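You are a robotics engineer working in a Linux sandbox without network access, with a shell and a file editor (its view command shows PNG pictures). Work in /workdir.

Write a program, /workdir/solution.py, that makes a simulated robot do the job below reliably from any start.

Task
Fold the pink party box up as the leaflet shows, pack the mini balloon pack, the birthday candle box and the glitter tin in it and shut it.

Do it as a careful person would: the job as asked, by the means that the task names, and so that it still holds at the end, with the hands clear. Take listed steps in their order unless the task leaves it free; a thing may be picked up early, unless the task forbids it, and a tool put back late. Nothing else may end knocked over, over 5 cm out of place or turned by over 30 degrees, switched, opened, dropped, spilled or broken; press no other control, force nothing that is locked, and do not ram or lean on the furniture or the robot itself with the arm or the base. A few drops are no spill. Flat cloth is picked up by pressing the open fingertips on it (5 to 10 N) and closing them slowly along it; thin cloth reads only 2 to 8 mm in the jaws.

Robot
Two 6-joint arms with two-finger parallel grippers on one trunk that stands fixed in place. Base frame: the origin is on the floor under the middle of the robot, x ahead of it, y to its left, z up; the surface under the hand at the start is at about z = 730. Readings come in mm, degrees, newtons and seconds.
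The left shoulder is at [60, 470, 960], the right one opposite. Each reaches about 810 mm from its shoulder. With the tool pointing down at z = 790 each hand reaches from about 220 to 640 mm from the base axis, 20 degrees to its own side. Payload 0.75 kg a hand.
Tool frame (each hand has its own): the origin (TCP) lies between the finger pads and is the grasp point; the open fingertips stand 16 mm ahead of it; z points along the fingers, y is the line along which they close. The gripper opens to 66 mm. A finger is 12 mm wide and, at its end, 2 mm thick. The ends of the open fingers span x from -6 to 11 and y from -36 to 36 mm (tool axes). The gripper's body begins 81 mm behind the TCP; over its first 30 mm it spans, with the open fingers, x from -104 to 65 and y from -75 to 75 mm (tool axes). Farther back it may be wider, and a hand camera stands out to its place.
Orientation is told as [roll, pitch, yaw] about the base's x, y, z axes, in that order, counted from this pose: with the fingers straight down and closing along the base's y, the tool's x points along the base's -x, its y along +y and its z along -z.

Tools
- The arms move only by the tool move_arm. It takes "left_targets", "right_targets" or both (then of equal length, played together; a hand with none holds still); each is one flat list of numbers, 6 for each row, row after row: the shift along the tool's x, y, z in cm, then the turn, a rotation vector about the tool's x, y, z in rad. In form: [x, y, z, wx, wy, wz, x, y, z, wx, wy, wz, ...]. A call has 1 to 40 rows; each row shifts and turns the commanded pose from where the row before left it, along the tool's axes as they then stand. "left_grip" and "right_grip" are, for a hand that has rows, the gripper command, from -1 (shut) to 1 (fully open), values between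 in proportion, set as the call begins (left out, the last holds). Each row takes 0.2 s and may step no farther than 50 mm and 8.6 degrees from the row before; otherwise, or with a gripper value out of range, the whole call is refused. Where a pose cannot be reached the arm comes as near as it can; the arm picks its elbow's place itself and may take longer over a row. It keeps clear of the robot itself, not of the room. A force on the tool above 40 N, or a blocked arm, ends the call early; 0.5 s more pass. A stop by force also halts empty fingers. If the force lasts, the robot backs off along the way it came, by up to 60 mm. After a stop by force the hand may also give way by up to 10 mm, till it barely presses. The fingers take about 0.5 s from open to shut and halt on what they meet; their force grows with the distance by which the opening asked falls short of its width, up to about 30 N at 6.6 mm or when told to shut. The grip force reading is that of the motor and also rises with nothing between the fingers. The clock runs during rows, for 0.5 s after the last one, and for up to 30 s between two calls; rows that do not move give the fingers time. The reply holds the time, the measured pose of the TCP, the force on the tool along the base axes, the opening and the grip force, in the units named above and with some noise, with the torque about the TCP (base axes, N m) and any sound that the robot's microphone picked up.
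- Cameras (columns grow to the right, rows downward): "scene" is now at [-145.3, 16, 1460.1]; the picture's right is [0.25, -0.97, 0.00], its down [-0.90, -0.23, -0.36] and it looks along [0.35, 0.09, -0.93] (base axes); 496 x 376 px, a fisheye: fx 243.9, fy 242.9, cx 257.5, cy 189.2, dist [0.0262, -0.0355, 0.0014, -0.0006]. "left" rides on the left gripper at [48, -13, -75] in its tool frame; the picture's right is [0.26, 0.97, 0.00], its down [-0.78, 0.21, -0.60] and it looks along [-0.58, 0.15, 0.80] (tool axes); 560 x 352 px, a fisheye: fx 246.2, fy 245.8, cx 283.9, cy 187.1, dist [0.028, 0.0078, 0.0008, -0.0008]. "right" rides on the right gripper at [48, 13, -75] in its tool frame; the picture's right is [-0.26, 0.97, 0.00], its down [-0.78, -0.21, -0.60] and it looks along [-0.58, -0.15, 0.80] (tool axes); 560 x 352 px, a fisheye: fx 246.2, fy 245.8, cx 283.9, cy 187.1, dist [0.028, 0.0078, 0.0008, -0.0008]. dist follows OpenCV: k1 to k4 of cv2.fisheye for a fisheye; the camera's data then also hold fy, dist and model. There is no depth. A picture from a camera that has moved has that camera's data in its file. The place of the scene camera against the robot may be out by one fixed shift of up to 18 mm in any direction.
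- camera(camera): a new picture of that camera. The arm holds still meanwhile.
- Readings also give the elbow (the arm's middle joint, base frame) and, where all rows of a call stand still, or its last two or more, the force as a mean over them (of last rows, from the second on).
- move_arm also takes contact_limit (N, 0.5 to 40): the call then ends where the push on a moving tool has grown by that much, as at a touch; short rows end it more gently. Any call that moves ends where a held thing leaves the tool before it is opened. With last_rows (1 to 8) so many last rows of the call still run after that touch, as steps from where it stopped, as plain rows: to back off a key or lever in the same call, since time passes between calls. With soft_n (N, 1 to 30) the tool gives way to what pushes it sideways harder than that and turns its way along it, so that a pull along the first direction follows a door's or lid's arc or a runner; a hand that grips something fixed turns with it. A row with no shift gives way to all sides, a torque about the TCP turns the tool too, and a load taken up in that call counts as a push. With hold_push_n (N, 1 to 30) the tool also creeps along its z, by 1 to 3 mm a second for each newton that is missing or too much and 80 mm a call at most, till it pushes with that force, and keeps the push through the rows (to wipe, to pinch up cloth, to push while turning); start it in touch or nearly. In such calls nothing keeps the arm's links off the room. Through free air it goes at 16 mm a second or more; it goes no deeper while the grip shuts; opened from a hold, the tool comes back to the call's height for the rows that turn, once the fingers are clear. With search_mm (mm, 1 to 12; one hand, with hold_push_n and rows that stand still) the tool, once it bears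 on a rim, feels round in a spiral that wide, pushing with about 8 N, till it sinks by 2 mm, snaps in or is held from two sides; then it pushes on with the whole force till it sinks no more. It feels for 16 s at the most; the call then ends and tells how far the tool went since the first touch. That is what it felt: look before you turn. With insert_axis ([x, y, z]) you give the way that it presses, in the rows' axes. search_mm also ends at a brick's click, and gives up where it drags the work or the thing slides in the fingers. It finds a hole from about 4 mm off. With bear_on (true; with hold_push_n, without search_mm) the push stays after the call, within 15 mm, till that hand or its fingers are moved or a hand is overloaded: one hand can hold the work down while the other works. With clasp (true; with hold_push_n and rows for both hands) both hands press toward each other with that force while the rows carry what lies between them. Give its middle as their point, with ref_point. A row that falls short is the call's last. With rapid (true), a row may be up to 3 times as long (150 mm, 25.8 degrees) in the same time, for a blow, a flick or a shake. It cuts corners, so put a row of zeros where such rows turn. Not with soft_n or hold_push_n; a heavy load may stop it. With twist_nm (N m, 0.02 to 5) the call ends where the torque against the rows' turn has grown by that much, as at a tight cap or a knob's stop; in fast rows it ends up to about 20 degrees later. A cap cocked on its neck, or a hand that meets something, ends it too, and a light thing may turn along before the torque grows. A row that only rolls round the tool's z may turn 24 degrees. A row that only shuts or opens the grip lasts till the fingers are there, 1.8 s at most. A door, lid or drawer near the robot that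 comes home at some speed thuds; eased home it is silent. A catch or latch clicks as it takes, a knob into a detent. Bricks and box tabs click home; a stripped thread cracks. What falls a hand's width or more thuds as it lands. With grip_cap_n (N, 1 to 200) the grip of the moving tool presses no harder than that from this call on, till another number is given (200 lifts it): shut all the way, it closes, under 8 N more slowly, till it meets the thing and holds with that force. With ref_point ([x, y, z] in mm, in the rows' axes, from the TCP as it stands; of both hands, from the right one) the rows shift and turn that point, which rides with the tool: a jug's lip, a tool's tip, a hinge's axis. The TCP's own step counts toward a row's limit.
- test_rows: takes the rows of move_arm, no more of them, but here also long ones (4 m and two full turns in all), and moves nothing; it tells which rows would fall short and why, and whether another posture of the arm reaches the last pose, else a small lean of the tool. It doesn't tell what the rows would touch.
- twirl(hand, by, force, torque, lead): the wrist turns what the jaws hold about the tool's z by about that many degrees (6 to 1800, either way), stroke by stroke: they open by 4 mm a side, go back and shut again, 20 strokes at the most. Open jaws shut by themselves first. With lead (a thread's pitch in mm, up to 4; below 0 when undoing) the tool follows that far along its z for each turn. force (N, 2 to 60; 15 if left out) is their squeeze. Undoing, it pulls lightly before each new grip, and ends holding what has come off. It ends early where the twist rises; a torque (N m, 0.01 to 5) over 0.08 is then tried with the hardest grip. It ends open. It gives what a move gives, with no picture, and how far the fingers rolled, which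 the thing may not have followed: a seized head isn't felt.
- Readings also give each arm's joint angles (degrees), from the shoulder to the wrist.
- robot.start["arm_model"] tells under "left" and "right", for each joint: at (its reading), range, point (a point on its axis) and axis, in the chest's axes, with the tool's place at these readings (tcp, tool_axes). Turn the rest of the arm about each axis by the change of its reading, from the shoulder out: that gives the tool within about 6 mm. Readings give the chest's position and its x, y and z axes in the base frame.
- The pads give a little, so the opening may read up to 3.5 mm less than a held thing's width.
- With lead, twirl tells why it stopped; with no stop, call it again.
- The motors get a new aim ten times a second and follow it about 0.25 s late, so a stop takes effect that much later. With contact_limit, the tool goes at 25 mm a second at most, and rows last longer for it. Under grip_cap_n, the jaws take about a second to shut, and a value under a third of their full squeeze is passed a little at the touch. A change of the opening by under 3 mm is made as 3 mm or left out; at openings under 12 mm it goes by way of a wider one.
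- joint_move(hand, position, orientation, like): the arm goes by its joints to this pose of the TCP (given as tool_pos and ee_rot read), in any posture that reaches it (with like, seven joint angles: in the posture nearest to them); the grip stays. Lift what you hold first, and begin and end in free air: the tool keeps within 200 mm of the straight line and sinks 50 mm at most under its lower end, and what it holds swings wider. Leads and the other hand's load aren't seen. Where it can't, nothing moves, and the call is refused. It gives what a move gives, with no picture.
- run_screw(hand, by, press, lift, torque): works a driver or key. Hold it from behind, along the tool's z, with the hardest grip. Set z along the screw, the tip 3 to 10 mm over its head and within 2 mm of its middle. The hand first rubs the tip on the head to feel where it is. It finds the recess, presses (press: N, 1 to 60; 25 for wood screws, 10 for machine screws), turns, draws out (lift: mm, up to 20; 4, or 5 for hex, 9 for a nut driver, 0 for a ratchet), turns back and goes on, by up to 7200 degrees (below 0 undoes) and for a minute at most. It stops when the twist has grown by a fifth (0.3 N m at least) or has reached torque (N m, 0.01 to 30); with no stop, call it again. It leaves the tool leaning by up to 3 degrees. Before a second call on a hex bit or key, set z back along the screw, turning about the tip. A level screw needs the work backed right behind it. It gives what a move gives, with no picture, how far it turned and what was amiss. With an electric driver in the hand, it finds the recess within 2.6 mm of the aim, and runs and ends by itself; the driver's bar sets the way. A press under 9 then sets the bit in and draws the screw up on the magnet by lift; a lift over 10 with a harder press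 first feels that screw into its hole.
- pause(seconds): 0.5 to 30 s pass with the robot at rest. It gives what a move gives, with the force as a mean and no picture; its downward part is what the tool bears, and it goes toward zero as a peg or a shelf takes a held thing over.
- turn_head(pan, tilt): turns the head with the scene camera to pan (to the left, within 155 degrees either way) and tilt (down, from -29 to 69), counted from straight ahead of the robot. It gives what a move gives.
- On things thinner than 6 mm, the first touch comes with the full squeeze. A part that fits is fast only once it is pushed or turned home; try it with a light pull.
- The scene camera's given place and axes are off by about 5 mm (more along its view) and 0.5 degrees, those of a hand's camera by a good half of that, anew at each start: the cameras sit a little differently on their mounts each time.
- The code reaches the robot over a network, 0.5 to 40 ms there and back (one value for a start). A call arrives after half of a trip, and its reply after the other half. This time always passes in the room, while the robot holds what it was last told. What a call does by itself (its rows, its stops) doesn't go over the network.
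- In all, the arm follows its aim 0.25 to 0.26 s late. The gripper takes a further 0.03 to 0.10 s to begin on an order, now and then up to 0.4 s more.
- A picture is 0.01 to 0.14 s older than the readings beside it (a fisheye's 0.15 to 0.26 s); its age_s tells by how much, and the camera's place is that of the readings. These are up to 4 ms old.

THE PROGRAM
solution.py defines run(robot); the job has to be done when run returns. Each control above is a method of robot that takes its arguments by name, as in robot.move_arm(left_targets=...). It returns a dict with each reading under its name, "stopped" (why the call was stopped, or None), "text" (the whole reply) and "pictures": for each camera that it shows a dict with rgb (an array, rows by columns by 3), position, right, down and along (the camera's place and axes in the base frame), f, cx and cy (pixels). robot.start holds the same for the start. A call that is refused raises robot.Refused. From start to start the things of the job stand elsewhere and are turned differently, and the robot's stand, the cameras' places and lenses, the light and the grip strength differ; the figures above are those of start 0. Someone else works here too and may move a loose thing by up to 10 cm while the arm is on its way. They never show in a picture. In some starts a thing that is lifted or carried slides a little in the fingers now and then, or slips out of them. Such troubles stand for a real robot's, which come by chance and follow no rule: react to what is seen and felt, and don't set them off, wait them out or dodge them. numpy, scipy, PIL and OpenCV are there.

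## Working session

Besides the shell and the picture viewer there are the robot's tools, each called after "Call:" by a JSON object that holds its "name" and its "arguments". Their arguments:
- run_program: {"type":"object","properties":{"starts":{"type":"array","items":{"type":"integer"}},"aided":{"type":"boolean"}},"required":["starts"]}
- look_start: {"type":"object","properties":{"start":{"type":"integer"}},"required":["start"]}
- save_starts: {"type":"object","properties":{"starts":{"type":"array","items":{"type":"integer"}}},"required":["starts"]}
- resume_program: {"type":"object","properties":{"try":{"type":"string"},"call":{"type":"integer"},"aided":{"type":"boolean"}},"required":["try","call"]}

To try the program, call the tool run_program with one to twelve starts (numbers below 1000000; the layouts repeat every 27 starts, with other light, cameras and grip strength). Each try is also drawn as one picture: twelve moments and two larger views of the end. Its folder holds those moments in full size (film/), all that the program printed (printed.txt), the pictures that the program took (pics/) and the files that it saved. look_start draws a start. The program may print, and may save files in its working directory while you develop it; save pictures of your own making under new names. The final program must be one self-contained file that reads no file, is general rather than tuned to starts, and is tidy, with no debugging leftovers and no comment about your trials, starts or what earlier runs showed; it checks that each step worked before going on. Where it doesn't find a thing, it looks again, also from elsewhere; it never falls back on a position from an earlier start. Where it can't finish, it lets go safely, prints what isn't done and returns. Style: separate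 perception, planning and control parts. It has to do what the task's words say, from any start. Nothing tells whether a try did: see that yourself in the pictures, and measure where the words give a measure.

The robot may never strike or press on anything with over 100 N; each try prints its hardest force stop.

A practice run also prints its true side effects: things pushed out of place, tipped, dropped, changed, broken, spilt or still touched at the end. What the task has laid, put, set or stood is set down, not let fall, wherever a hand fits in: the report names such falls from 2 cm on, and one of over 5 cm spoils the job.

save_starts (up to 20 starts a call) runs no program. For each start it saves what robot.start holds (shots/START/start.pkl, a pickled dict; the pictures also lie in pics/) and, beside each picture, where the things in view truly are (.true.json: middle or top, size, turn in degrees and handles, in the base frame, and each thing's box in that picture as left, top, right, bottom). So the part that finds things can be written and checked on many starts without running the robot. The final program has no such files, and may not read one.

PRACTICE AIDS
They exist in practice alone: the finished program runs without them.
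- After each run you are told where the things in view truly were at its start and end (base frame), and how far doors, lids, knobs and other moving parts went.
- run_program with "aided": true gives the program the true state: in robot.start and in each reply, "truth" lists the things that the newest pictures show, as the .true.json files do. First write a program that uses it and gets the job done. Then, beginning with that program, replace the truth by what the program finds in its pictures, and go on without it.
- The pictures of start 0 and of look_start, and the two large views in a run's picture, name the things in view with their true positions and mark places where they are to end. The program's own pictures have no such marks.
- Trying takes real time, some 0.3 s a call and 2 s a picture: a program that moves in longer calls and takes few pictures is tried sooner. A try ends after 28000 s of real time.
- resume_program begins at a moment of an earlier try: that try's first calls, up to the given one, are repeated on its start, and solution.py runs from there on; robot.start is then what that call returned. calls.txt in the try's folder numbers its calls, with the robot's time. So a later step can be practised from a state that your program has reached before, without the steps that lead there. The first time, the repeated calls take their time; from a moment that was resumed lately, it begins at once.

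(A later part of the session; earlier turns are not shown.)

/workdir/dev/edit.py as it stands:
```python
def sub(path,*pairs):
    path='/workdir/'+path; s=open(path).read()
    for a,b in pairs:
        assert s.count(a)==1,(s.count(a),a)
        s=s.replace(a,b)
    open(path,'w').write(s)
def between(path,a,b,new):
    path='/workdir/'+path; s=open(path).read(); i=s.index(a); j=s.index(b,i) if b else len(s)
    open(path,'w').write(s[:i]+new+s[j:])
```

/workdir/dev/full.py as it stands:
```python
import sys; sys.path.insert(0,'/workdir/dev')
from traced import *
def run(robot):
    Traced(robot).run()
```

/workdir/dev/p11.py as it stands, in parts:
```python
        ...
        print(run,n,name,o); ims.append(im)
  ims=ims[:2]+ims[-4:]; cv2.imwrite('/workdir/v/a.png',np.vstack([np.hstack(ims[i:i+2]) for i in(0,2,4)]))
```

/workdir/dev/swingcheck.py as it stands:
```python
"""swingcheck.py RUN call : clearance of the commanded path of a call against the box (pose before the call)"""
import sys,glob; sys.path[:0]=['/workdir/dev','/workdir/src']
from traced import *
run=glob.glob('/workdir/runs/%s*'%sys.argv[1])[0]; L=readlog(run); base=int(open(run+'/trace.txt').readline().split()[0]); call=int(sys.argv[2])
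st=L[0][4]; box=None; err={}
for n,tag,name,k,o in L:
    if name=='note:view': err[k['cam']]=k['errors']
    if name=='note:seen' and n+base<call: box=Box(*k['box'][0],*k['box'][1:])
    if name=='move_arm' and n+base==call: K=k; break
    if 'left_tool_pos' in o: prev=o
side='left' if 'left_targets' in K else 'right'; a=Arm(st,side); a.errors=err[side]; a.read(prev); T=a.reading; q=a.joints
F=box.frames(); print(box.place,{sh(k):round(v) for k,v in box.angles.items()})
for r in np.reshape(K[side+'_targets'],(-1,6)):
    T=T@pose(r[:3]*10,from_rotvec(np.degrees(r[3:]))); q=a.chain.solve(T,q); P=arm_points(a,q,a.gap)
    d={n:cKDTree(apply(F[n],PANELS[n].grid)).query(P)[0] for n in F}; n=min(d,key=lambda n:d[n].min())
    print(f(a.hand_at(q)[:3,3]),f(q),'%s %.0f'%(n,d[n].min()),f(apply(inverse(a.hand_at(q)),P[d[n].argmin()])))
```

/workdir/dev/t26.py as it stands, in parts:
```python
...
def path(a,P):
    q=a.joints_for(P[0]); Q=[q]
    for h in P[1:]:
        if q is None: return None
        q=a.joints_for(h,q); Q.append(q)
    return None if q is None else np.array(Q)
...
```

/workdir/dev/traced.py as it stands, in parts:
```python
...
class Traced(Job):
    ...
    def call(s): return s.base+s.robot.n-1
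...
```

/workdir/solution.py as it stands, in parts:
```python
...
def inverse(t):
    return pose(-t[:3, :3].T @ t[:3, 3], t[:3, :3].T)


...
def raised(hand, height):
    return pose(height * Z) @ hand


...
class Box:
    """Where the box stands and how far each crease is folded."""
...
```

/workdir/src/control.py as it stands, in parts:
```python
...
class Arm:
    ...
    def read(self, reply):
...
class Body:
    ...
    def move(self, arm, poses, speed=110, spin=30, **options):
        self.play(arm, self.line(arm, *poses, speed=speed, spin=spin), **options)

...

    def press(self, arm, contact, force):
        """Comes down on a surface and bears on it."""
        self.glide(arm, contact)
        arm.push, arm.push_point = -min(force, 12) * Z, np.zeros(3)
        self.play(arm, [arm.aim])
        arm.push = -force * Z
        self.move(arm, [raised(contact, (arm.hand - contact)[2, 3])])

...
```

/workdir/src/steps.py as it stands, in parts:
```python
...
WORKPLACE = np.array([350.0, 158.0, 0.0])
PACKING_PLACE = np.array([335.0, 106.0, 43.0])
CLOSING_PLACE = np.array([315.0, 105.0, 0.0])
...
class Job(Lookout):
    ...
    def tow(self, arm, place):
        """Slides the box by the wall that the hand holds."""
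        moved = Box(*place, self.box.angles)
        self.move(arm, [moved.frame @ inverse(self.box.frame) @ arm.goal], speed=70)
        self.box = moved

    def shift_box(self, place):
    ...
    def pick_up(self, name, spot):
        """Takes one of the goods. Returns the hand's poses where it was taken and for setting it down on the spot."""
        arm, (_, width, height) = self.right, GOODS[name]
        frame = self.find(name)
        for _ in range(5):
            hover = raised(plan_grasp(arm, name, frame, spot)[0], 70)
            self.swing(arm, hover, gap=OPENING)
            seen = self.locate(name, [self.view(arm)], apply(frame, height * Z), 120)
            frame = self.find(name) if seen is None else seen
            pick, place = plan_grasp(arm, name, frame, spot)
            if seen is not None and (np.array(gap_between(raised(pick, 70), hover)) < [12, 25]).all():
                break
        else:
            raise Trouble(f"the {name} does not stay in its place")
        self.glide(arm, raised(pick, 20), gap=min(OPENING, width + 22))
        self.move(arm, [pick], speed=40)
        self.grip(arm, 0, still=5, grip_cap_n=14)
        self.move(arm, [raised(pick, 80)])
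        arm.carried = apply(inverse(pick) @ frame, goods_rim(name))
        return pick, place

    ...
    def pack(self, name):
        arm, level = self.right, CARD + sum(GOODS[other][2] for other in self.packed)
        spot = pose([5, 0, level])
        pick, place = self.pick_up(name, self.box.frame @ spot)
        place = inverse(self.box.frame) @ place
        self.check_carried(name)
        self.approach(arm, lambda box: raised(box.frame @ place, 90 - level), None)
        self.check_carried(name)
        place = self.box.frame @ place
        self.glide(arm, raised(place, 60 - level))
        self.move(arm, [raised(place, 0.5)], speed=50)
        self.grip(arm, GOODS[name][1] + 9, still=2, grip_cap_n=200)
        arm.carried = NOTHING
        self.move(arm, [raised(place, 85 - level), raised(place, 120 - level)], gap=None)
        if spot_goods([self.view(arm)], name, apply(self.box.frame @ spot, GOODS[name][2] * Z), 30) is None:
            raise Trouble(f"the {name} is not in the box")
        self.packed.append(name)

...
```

Call:
{"name": "run_program", "arguments": {"starts": [14,46]}}

```text
start 14: the program ran to its end; ended at 836 s after 520 calls; force stops 0; side effects: none; picture: runs/086_start14/film.png
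truly, at the start (base frame, mm): pink party box middle [437.0, 256.0, 731.0], turned -75.0 degrees; mini balloon pack middle [417.0, -91.0, 747.0], turned 102.0 degrees; pink party box inside top [441.0, 257.0, 733.0], turned -75.0 degrees; birthday candle box middle [585.0, -68.0, 747.0], turned 95.0 degrees; glitter tin middle [501.0, -80.0, 747.0], turned 98.0 degrees; pink party box front wall middle [361.0, 236.0, 731.0], turned to 0.0 degrees (shut 90.0, open 0.0); pink party box left front ear middle [336.0, 335.0, 731.0], turned to -0.0 degrees (shut 90.0, open 0.0); pink party box right front ear middle [388.0, 137.0, 731.0], turned to -0.0 degrees (shut 90.0, open 0.0); pink party box left outer wall middle [408.0, 363.0, 731.0], turned to -0.0 degrees (shut 90.0, open 0.0); pink party box right outer wall middle [465.0, 149.0, 731.0], turned to -0.0 degrees (shut 90.0, open 0.0); pink party box left wall top middle [400.0, 393.0, 731.0], turned to -0.0 degrees (shut 90.0, open 0.0); pink party box back wall middle [513.0, 276.0, 731.0], turned to -0.0 degrees (shut 90.0, open 0.0); pink party box right wall top middle [473.0, 119.0, 731.0], turned to -0.0 degrees (shut 90.0, open 0.0); pink party box left inner wall middle [393.0, 422.0, 731.0], turned to -0.0 degrees (shut 90.0, open 0.0); pink party box left back ear middle [486.0, 375.0, 731.0], turned to 0.0 degrees (shut 90.0, open 0.0); confetti tube middle [721.0, -587.0, 845.0], turned -93.0 degrees
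truly, at the end (base frame, mm): pink party box inside top [330.0, 116.0, 733.0], turned -89.0 degrees; pink party box right wall top middle [328.0, 35.0, 787.0], turned to 82.5 degrees (shut 90.0, open 0.0); pink party box right outer wall middle [328.0, 32.0, 759.0], turned to 89.5 degrees (shut 90.0, open 0.0); pink party box right inner wall middle [328.0, 39.0, 761.0], turned to 96.7 degrees (shut 90.0, open 0.0); pink party box right lid wing middle [328.0, 45.0, 765.0], turned to 93.8 degrees (shut 90.0, open 0.0); pink party box left wall top middle [324.0, 196.0, 787.0], turned to 83.1 degrees (shut 90.0, open 0.0); pink party box right front ear middle [299.0, 35.0, 758.0], turned to 89.4 degrees (shut 90.0, open 0.0); goods board middle [501.0, -79.0, 734.0], turned 98.0 degrees; pink party box left outer wall middle [324.0, 199.0, 759.0], turned to 89.5 degrees (shut 90.0, open 0.0); pink party box left inner wall middle [324.0, 192.0, 761.0], turned to 96.1 degrees (shut 90.0, open 0.0); pink party box left front ear middle [295.0, 195.0, 758.0], turned to 89.4 degrees (shut 90.0, open 0.0); pink party box lid middle [326.0, 116.0, 784.0], turned to 91.1 degrees (shut 90.0, open 0.0); pink party box back wall middle [377.0, 117.0, 759.0], turned to 91.3 degrees (shut 90.0, open 0.0); pink party box tuck flap middle [277.0, 114.0, 758.0], turned to 88.4 degrees (shut 90.0, open 0.0); pink party box front wall middle [274.0, 114.0, 759.0], turned to 89.1 degrees (shut 90.0, open 0.0)
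truly, parts that move: pink party box front wall turns from 90 (shut) to 0 (open) degrees: 0 at the start, 0 to 138.5 on the way, 89.1 at the end; pink party box left front ear turns from 90 (shut) to 0 (open) degrees: -0 at the start, -5.4 to 141.3 on the way, 89.4 at the end; pink party box right front ear turns from 90 (shut) to 0 (open) degrees: -0 at the start, -5.4 to 138.5 on the way, 89.4 at the end; pink party box left outer wall turns from 90 (shut) to 0 (open) degrees: -0 at the start, -0.2 to 90.5 on the way, 89.5 at the end; pink party box right outer wall turns from 90 (shut) to 0 (open) degrees: -0 at the start, -6.9 to 90.5 on the way, 89.5 at the end; pink party box left wall top turns from 90 (shut) to 0 (open) degrees: -0 at the start, -0 to 98.9 on the way, 83.1 at the end; pink party box back wall turns from 90 (shut) to 0 (open) degrees: -0 at the start, -0.2 to 134.9 on the way, 91.3 at the end; pink party box right wall top turns from 90 (shut) to 0 (open) degrees: -0 at the start, -1.3 to 99.3 on the way, 82.5 at the end
Trouble in packing the goods: the candle box is not in the hand
The box is folded, packed and shut.

start 46: the program ran to its end; ended at 797 s after 488 calls; force stops 0; side effects: none; picture: runs/086_start46/film.png
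truly, at the start (base frame, mm): pink party box middle [303.0, 259.0, 731.0], turned -81.0 degrees; mini balloon pack middle [361.0, -43.0, 747.0], turned -3.0 degrees; pink party box inside top [307.0, 260.0, 733.0], turned -81.0 degrees; birthday candle box middle [339.0, -212.0, 747.0], turned -10.0 degrees; glitter tin middle [350.0, -127.0, 747.0], turned -7.0 degrees; goods board middle [350.0, -127.0, 734.0], turned -7.0 degrees; pink party box right inner wall middle [330.0, 89.0, 731.0], turned to -0.0 degrees (shut 90.0, open 0.0); pink party box right wall top middle [325.0, 119.0, 731.0], turned to -0.0 degrees (shut 90.0, open 0.0); pink party box back wall middle [381.0, 271.0, 731.0], turned to -0.0 degrees (shut 90.0, open 0.0); pink party box left back ear middle [364.0, 372.0, 731.0], turned to 0.0 degrees (shut 90.0, open 0.0); pink party box lid middle [458.0, 283.0, 731.0], turned to -0.0 degrees (shut 90.0, open 0.0); pink party box left lid wing middle [444.0, 374.0, 731.0], turned to 0.0 degrees (shut 90.0, open 0.0); pink party box right front ear middle [242.0, 146.0, 731.0], turned to -0.0 degrees (shut 90.0, open 0.0); pink party box right outer wall middle [320.0, 149.0, 731.0], turned to -0.0 degrees (shut 90.0, open 0.0); pink party box left outer wall middle [286.0, 369.0, 731.0], turned to -0.0 degrees (shut 90.0, open 0.0); pink party box tuck flap middle [530.0, 295.0, 731.0], turned to -0.0 degrees (shut 90.0, open 0.0)
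truly, at the end (base frame, mm): pink party box inside top [321.0, 105.0, 733.0], turned -89.0 degrees; goods board middle [366.0, -138.0, 734.0], turned -13.0 degrees; pink party box right wall top middle [318.0, 25.0, 787.0], turned to 84.1 degrees (shut 90.0, open 0.0); pink party box right outer wall middle [318.0, 22.0, 759.0], turned to 89.5 degrees (shut 90.0, open 0.0); pink party box right inner wall middle [318.0, 29.0, 761.0], turned to 95.1 degrees (shut 90.0, open 0.0); pink party box right lid wing middle [319.0, 35.0, 764.0], turned to 96.4 degrees (shut 90.0, open 0.0); pink party box right front ear middle [289.0, 24.0, 758.0], turned to 89.4 degrees (shut 90.0, open 0.0); pink party box left wall top middle [315.0, 185.0, 787.0], turned to 85.3 degrees (shut 90.0, open 0.0); pink party box left outer wall middle [315.0, 189.0, 759.0], turned to 89.5 degrees (shut 90.0, open 0.0); pink party box left inner wall middle [315.0, 182.0, 760.0], turned to 93.9 degrees (shut 90.0, open 0.0); pink party box lid middle [317.0, 105.0, 784.0], turned to 91.3 degrees (shut 90.0, open 0.0); pink party box left front ear middle [286.0, 185.0, 758.0], turned to 89.4 degrees (shut 90.0, open 0.0); pink party box back wall middle [368.0, 106.0, 759.0], turned to 91.3 degrees (shut 90.0, open 0.0); pink party box tuck flap middle [268.0, 104.0, 758.0], turned to 88.2 degrees (shut 90.0, open 0.0); pink party box front wall middle [265.0, 104.0, 759.0], turned to 89.1 degrees (shut 90.0, open 0.0); bubble tub middle [618.0, -417.0, 1172.0], turned -89.0 degrees
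truly, parts that move: pink party box right inner wall turns from 90 (shut) to 0 (open) degrees: -0 at the start, -3.3 to 109.8 on the way, 95.1 at the end; pink party box right wall top turns from 90 (shut) to 0 (open) degrees: -0 at the start, -1.4 to 99.5 on the way, 84.1 at the end; pink party box back wall turns from 90 (shut) to 0 (open) degrees: -0 at the start, -0.4 to 136.3 on the way, 91.3 at the end; pink party box left back ear turns from 90 (shut) to 0 (open) degrees: 0 at the start, -2.5 to 144.7 on the way, 89.4 at the end; pink party box lid turns from 90 (shut) to 0 (open) degrees: -0 at the start, -1.2 to 91.3 on the way, 91.3 at the end; pink party box left lid wing turns from 90 (shut) to 0 (open) degrees: 0 at the start, -3.2 to 162 on the way, 96.3 at the end; pink party box right front ear turns from 90 (shut) to 0 (open) degrees: -0 at the start, -5.2 to 135.7 on the way, 89.4 at the end; pink party box right outer wall turns from 90 (shut) to 0 (open) degrees: -0 at the start, -7.4 to 90.5 on the way, 89.5 at the end
The box is folded, packed and shut.
```

```bash
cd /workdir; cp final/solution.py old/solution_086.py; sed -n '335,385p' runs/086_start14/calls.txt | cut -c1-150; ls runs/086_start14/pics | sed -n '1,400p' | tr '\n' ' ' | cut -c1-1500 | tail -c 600
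```

```text
335 537.3 s move_arm
336 539.1 s move_arm
337 540.4 s move_arm
338 542.4 s move_arm
339 543.4 s pause
340 543.4 s camera
341 543.4 s camera
342 550.8 s move_arm
343 550.8 s camera
344 551.8 s pause
345 551.8 s camera
346 558.2 s move_arm
347 559.2 s pause
348 559.2 s camera
349 560.2 s move_arm
350 561.2 s pause
351 561.2 s camera
352 562.7 s move_arm
353 563.6 s move_arm
354 564.7 s move_arm
355 569.6 s move_arm
356 570.9 s move_arm
357 571.6 s move_arm
358 573.0 s move_arm
359 573.7 s move_arm
360 575.0 s move_arm
361 575.7 s move_arm
362 581.8 s move_arm
363 582.9 s turn_head
364 582.9 s camera
365 583.7 s move_arm
366 583.8 s camera
367 587.2 s move_arm
368 588.2 s pause
369 588.3 s camera
370 597.1 s move_arm
371 598.6 s move_arm
372 599.6 s pause
373 599.6 s camera
374 601.1 s move_arm
375 602.0 s move_arm
376 603.1 s move_arm
377 606.0 s move_arm
378 607.3 s move_arm
379 610.6 s move_arm
380 610.6 s camera
381 611.6 s pause
382 611.6 s camera
383 612.9 s move_arm
384 613.8 s move_arm
385 615.3 s move_arm
25_left.json 125_left.png 127_scene.json 127_scene.png 129_left.json 129_left.png 141_scene.json 141_scene.png 143_right.json 143_right.png 150_scene.json 150_scene.png 152_left.json 152_left.png 162_scene.json 162_scene.png 164_left.json 164_left.png 184_scene.json 184_scene.png 186_left.json 186_left.png 188_scene.json 188_scene.png 190_left.json 190_left.png 196_scene.json 196_scene.png 198_right.json 198_right.png 204_scene.json 204_scene.png 206_right.json 206_right.png 208_scene.json 208_scene.png 210_right.json 210_right.png 216_scene.json 216_scene.png 218_right.json 218_right.png 221
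```

```bash
cd /workdir; cat > dev/sheet2.py <<'E'
"""sheet2.py RUN call... : pictures from pics/ -> v/a.png"""
import sys,glob,cv2,numpy as np
run=glob.glob('/workdir/runs/%s*'%sys.argv[1])[0]; P={int(p.split('/')[-1][:3]):p for p in glob.glob(run+'/pics/*.png')}; ims=[]
for c in map(int,sys.argv[2:]):
    n=min(P,key=lambda k:abs(k-c)); im=cv2.imread(P[n])
    im=cv2.resize(im[80:256,110:390],None,fx=2,fy=2,interpolation=cv2.INTER_CUBIC) if 'scene' in P[n] else im
    cv2.putText(im,P[n].split('/')[-1],(5,20),0,.6,(255,255,255),2); ims.append(im)
if len(ims)%2 and len(ims)>1: ims.append(0*ims[0])
cv2.imwrite('/workdir/v/a.png',np.vstack([np.hstack(ims[i:i+2]) for i in range(0,len(ims),2)]))
E
python3 dev/sheet2.py 086_start14 348 351 364 373; sed -n '353,358p' runs/086_start14/calls.txt; ls runs/086_start14
```

```text
353 563.6 s move_arm
354 564.7 s move_arm
355 569.6 s move_arm
356 570.9 s move_arm
357 571.6 s move_arm
358 573.0 s move_arm
calls.txt
film
film.png
pics
printed.txt
solution.py
```

View /workdir/v/a.png

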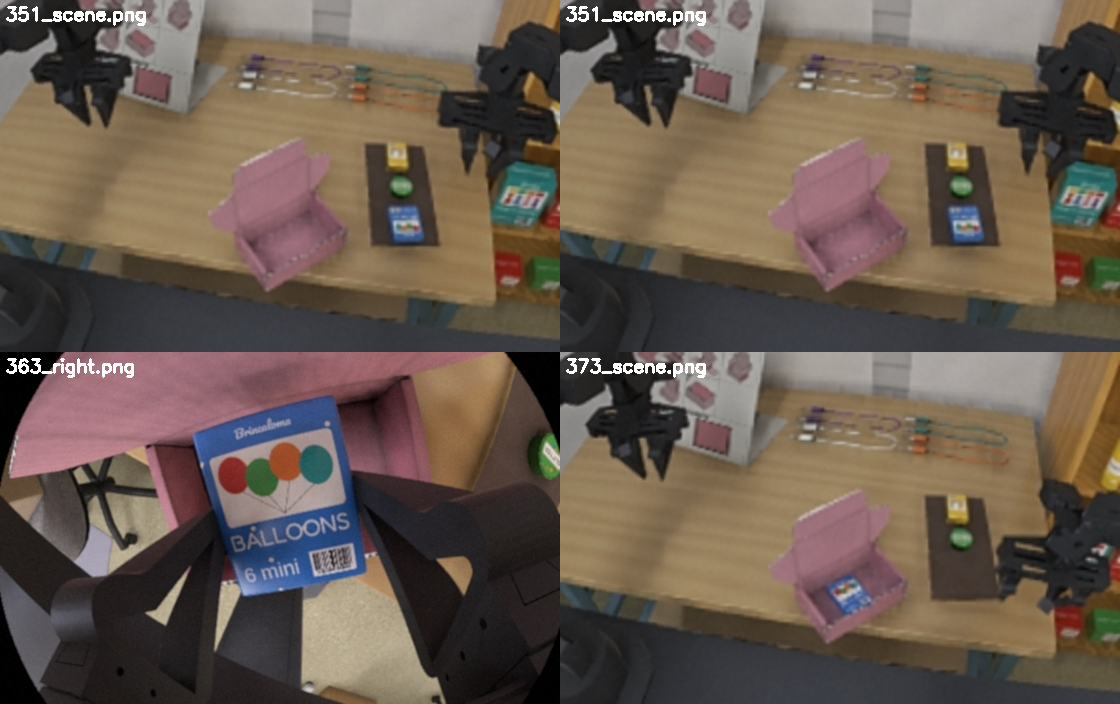

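```bash
cd /workdir; ls runs/086_start14/pics | grep png | awk -F_ '$1>370 && $1<415' | tr '\n' ' '; python3 dev/sheet2.py 086_start14 378 381 394 403
```

```text
371_scene.png 373_scene.png 375_right.png 378_right.png 381_right.png 395_scene.png 397_scene.png 400_right.png 404_right.png 411_scene.png 413_right.png 
```

View /workdir/v/a.png

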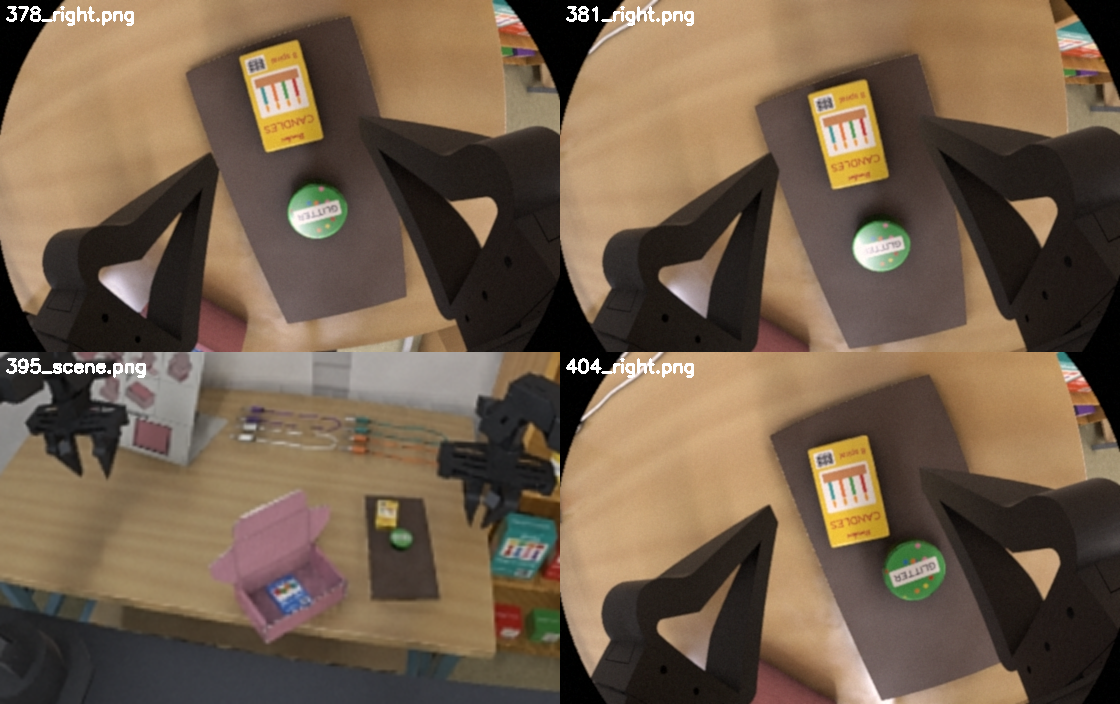

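```bash
cd /workdir; python3 - <<'E'
import re,glob
for d in sorted(glob.glob('runs/07[4-9]*')+glob.glob('runs/08[05]*')):
    try: L=open(d+'/trace.txt').read().split('\n')
    except: continue
    cal=[l for l in L if ' CAL ' in l]
    big=[]
    for l in L:
        m=re.search(r'^(\d+).*LOOK (\S+) moved\[(\S+) (\S+) (\S+)\]\[(\S+) (\S+) (\S+)\]',l)
        if m and (abs(float(m[3]))>13 or abs(float(m[4]))>13 or abs(float(m[8]))>6): big.append('%s:%s(%s %s %s|%s)'%(m[1],m[2].split('<')[-1][:14] if 'approach' in m[2] else m[2][:14],m[3],m[4],m[5],m[8]))
    print(d[5:],cal[0][:10] if cal else '',cal[0].split('box')[1] if cal else '',' '.join(big[:6]))
E
```

```text
074_start27 57 92s CAL [311.5 207.2 -7.9] true[308.0 209.2 -7.7] 104:lever_front_wa(20.3 2.4 0.0|0.7)
074_start28 57 91s CAL [309.9 223.6 -8.4] true[309.0 226.3 -7.9] 132:lever_front_wa(20.6 3.7 -0.0|1.4)
074_start29 57 92s CAL [356.3 253.7 -3.5] true[349.9 253.6 -3.5] 106:lever_front_wa(19.9 3.4 -0.0|-0.1)
075_start28   
076_start28   
077_start32 57 95s CAL [471.3 290.4 3.3] true[469.7 286.1 3.2] 100:lever_front_wa(78.3 -0.6 -0.0|3.3)
077_start38 57 92s CAL [335.2 291.2 -1.5] true[334.7 290.4 -1.9] 105:lever_front_wa(27.2 2.9 -0.0|0.7)
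077_start41 57 92s CAL [432.8 252.3 14.9] true[437.0 256.0 14.9] 70:drag_blank:68<(5.9 8.2 0.0|9.8) 83:drag_blank:68<(3.3 -2.7 0.0|8.7) 101:lever_front_wa(80.6 -15.8 -0.0|2.8)
077_start44 57 92s CAL [240.8 208.8 1.7] true[240.4 206.3 1.7] 120:lever_front_wa(17.3 4.5 0.0|-0.1)
077_start49 57 92s CAL [269.8 275.4 -36.4] true[265.2 277.6 -36.2] 71:drag_blank:68<(-11.5 11.2 0.0|-17.1) 84:drag_blank:68<(-10.8 10.7 0.0|-17.1) 97:drag_blank:68<(-10.4 9.7 0.0|-16.9) 111:drag_blank:68<(-9.9 10.9 0.0|-16.8)
077_start52 57 92s CAL [444.9 234.1 31.2] true[441.8 234.5 31.1] 71:drag_blank:68<(17.0 16.2 0.0|27.7) 85:drag_blank:68<(12.7 17.0 0.0|26.9) 99:drag_blank:68<(12.3 19.0 0.0|26.6) 113:drag_blank:68<(7.3 12.2 0.0|21.8) 130:lever_front_wa(96.5 -34.7 -0.0|-2.6)
078_start41   
079_start38   
080_start31 57 92s CAL [370.0 288.2 -17.5] true[366.3 292.9 -17.1] 
080_start32 57 95s CAL [471.6 290.0 3.4] true[469.7 286.1 3.2] 86:lever_front_wa(67.1 65.2 0.0|-28.7) 90:lever_front_wa(20.9 10.1 0.0|0.0) 94:lever_front_wa(21.4 0.4 0.0|0.4) 98:lever_front_wa(21.2 1.0 0.0|0.2)
080_start41 57 92s CAL [432.9 252.4 14.9] true[437.0 256.0 14.9] 87:lever_front_wa(64.2 57.6 0.0|-23.5) 91:lever_front_wa(20.4 7.3 0.0|-1.6) 95:lever_front_wa(18.0 10.2 0.0|1.0) 99:lever_front_wa(18.7 9.4 0.0|1.0)
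080_start49 57 92s CAL [269.6 275.3 -36.4] true[265.2 277.6 -36.2] 
080_start51 57 92s CAL [314.2 146.7 -22.4] true[315.9 145.9 -22.2] 71:drag_blank:70<(0.3 -19.1 0.0|1.0) 105:raise_front_wa(9.2 17.0 0.0|0.4) 109:raise_front_wa(10.4 16.2 0.0|0.2) 113:raise_front_wa(8.2 15.8 0.0|0.2)
080_start52 57 92s CAL [444.7 234.0 31.2] true[441.8 234.5 31.1] 87:lever_front_wa(66.6 27.1 -0.0|-1.3) 91:lever_front_wa(19.9 -0.6 -0.0|0.6) 124:lever_front_wa(73.5 67.8 -0.0|12.0) 128:lever_front_wa(27.0 51.3 -0.0|9.9) 132:lever_front_wa(24.0 45.6 -0.0|9.3) 136:lever_front_wa(-2.7 23.1 -0.0|0.2)
085_start31 57 92s CAL [369.7 288.3 -17.5] true[366.3 292.9 -17.1] 
085_start32 57 95s CAL [471.2 290.3 3.4] true[469.7 286.1 3.2] 71:drag_blank:70<(14.2 12.7 -0.0|1.1)
085_start41 57 93s CAL [433.1 252.3 14.9] true[437.0 256.0 14.9] 357:pack(-25.0 68.7 -0.0|8.7)
085_start49 57 93s CAL [269.0 275.5 -36.4] true[265.2 277.6 -36.2] 
085_start51 57 93s CAL [314.2 146.8 -22.4] true[315.9 145.9 -22.2] 
085_start52 57 92s CAL [445.3 233.6 31.2] true[441.8 234.5 31.1] 332:pack(6.2 15.4 -0.0|5.9)
```

```bash
cd /workdir; python3 dev/swingcheck.py 085_start52 329 | awk '$NF!=""' | cut -c1-100 | tail -12; grep -B3 -A2 "^332 " runs/085_start52/trace.txt | cut -c1-170; for d in runs/085* runs/077_start38 runs/077_start44 runs/074_start29; do echo $d; grep LOCATE $d/trace.txt | awk '{printf "%s %s %s %s %s | ", $1,$4,$(NF-3),$(NF-2),$(NF-1)}' | sed 's/true//g'; echo; done
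```

```text
[525 -116 812] [40 46 65 -8 59 -132] right lid wing 90 [-105 -24 -113]
[512 -87 818] [42 47 61 -8 61 -135] right lid wing 73 [-105 -24 -113]
[497 -58 824] [45 48 58 -7 63 -137] right lid wing 62 [-105 -24 -113]
[479 -30 830] [48 49 55 -6 65 -140] tuck flap 39 [-24 -76 -116]
[460 -4 836] [51 50 51 -5 67 -142] tuck flap 14 [-24 -76 -107]
[438 22 843] [53 51 48 -4 68 -145] tuck flap 2 [-29 -54 -79]
[415 46 849] [56 52 45 -3 70 -147] lid 1 [-20 -31 -44]
[390 68 856] [59 53 42 -2 72 -149] lid 1 [13 -40 -28]
[363 89 863] [62 54 38 -2 74 -152] tuck flap 1 [-14 40 -28]
[335 108 869] [65 55 35 -1 75 -154] tuck flap 2 [15 43 -36]
[335 106 834] [65 56 40 -1 70 -153] lid 2 [18 46 -44]
[333 104 804] [65 57 44 -2 65 -152] lid 1 [24 54 -79]
327 537s pick_up:401<pack r [-23 -324 12] e[-1 0 -3] g54.7 F[0 -1 3] 
328 539s pick_up:402<pack r [-21 -323 92] e[1 1 -3] g54.7 F[-1 -1 -6] 
329 542s swing<approach:34<pack r [-4 -14 95] e[-1 3 -1] g53.8 F[5 1 2]  box[327 122 49 -0]
332 543s LOOK approach:35<pack moved[6.2 15.4 -0.0][0.0 -0.0 5.9] err[0.8 -2.1 0.4][-0.1 0.0 0.1] 
333 544s swing<approach:34<pack r [5 -4 94] e[-0 -2 -2] g53.8 F[-21 -7 0] 
336 544s LOOK approach:35<pack moved[-0.2 0.2 -0.0][0.0 -0.0 0.0] err[0.7 -1.8 0.4][-0.0 0.0 0.1] 
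runs/085_start31
323 balloon [505 -31 739 | 326 balloon [505 -31 739 | 344 candle [435 -185 739 | 347 candle [435 -185 739 | 364 glitter [470 -108 739 | 367 glitter [470 -108 739 | 370 glitter [470 -108 739 | 
runs/085_start32
338 balloon [491 -233 739 | 341 balloon [491 -233 739 | 358 candle LOCATE candle box | 362 candle [555 -76 739 | 365 candle [555 -76 739 | 383 glitter LOCATE glitter tin | 387 glitter [523 -154 739 | 390 glitter [523 -154 739 | 
runs/085_start41
321 balloon [417 -91 739 | 324 balloon [417 -91 739 | 341 candle LOCATE candle box | 345 candle [585 -68 739 | 348 candle [585 -68 739 | 369 glitter LOCATE glitter tin | 373 glitter [501 -80 739 | 376 glitter [501 -80 739 | 
runs/085_start49
321 balloon [436 -194 739 | 324 balloon [436 -194 739 | 327 balloon [436 -194 739 | 344 candle [289 -108 739 | 347 candle [289 -108 739 | 364 glitter [363 -151 739 | 367 glitter [363 -151 739 | 
runs/085_start51
334 balloon [453 -152 739 | 337 balloon [453 -152 739 | 340 balloon [453 -152 739 | 357 candle [284 -131 739 | 360 candle [284 -131 739 | 377 glitter [368 -142 739 | 380 glitter [461 -177 739 | 383 glitter [461 -177 739 | 
runs/085_start52
317 balloon [536 -141 739 | 320 balloon [536 -141 739 | 323 balloon [536 -141 739 | 344 candle [368 -120 739 | 347 candle [368 -120 739 | 364 glitter [452 -131 739 | 367 glitter [452 -131 739 | 370 glitter [452 -131 739 | 
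runs/077_start38
314 balloon [280 -64 739 | 317 balloon [280 -64 739 | 334 candle LOCATE candle box | 338 candle [448 -94 739 | 341 candle [448 -94 739 | 344 candle [448 -94 739 | 361 glitter [364 -79 739 | 364 glitter [364 -79 739 | 
runs/077_start44
406 balloon [327 -94 739 | 409 balloon [327 -94 739 | 427 candle [441 -220 739 | 430 candle [441 -220 739 | 433 candle [441 -220 739 | 450 glitter [384 -157 739 | 453 glitter [384 -157 739 | 
runs/074_start29
311 balloon [300 -98 739 | 314 balloon [300 -98 739 | 331 candle [430 -207 739 | 334 candle [430 -207 739 | 337 candle [430 -207 739 | 354 glitter [365 -152 739 | 357 glitter [365 -152 739 | 360 glitter [365 -152 739 | 
```

```bash
cd /workdir; python3 - <<'E'
import sys; sys.path.insert(0,'dev')
from edit import *
sub('src/steps.py',("PACKING_PLACE = np.array([335.0, 106.0, 43.0])","PACKING_PLACE = np.array([338.0, 120.0, 43.0])"),
("""        moved = Box(*place, self.box.angles)
        self.move(arm, [moved.frame @ inverse(self.box.frame) @ arm.goal], speed=70)
        self.box = moved
""","""        grip = inverse(self.box.frame) @ arm.goal
        self.move(arm, [Box(*on).frame @ grip for on in np.linspace(self.box.place, place, 4)[1:]], speed=70)
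        self.box = Box(*place, self.box.angles)
"""),
("        self.move(arm, [pick], speed=40)\n","        self.lower(arm, pick, speed=40)\n"),
("        self.move(arm, [raised(place, 0.5)], speed=50)\n","        self.lower(arm, raised(place, 0.5), speed=50)\n"))
sub('src/control.py',('''    def press(self, arm''','''    def lower(self, arm, target, **options):
        """Comes straight down to a pose, and takes up what the arm stays too high."""
        self.move(arm, [target], **options)
        short = (arm.hand - target)[2, 3]
        if short > 2:
            self.move(arm, [raised(target, 1 - min(short, 7))], **options)

    def press(self, arm'''))
E
python3 dev/dry2.py 14 19 5; cp dev/full.py solution.py
```

```text
14 [437. 256.  15.] raise_side/blank 6 12s
19 [303. 259.   9.] raise_front_wall/blank 11 hand_over/blank 11 hold/blank 8 fold_ear/blank 8 fold_ears/blank 8 raise_side/goods 6 raise_side/blank 6 close_left_side/blank 8 draw_ears/blank 8 roll_side/blank 8 lock_tab/goods 11 lock_tab/blank 8 close_right_side/blank 8 hold_ridge/blank 8 12s
5 [470. 286.   3.]  13s   close_right_side right n1 lo[ 6.  70.  54.4] ends[ 9.3 70.  84.6] 0.1s
   close_right_side right n1 lo[ 6.  70.  54.4] ends[ 9.3 70.  84.5] 0.1s
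   close_right_side right n1 lo[ 6.  70.  54.4] ends[ 9.3 70.  84.5] 0.1s
```

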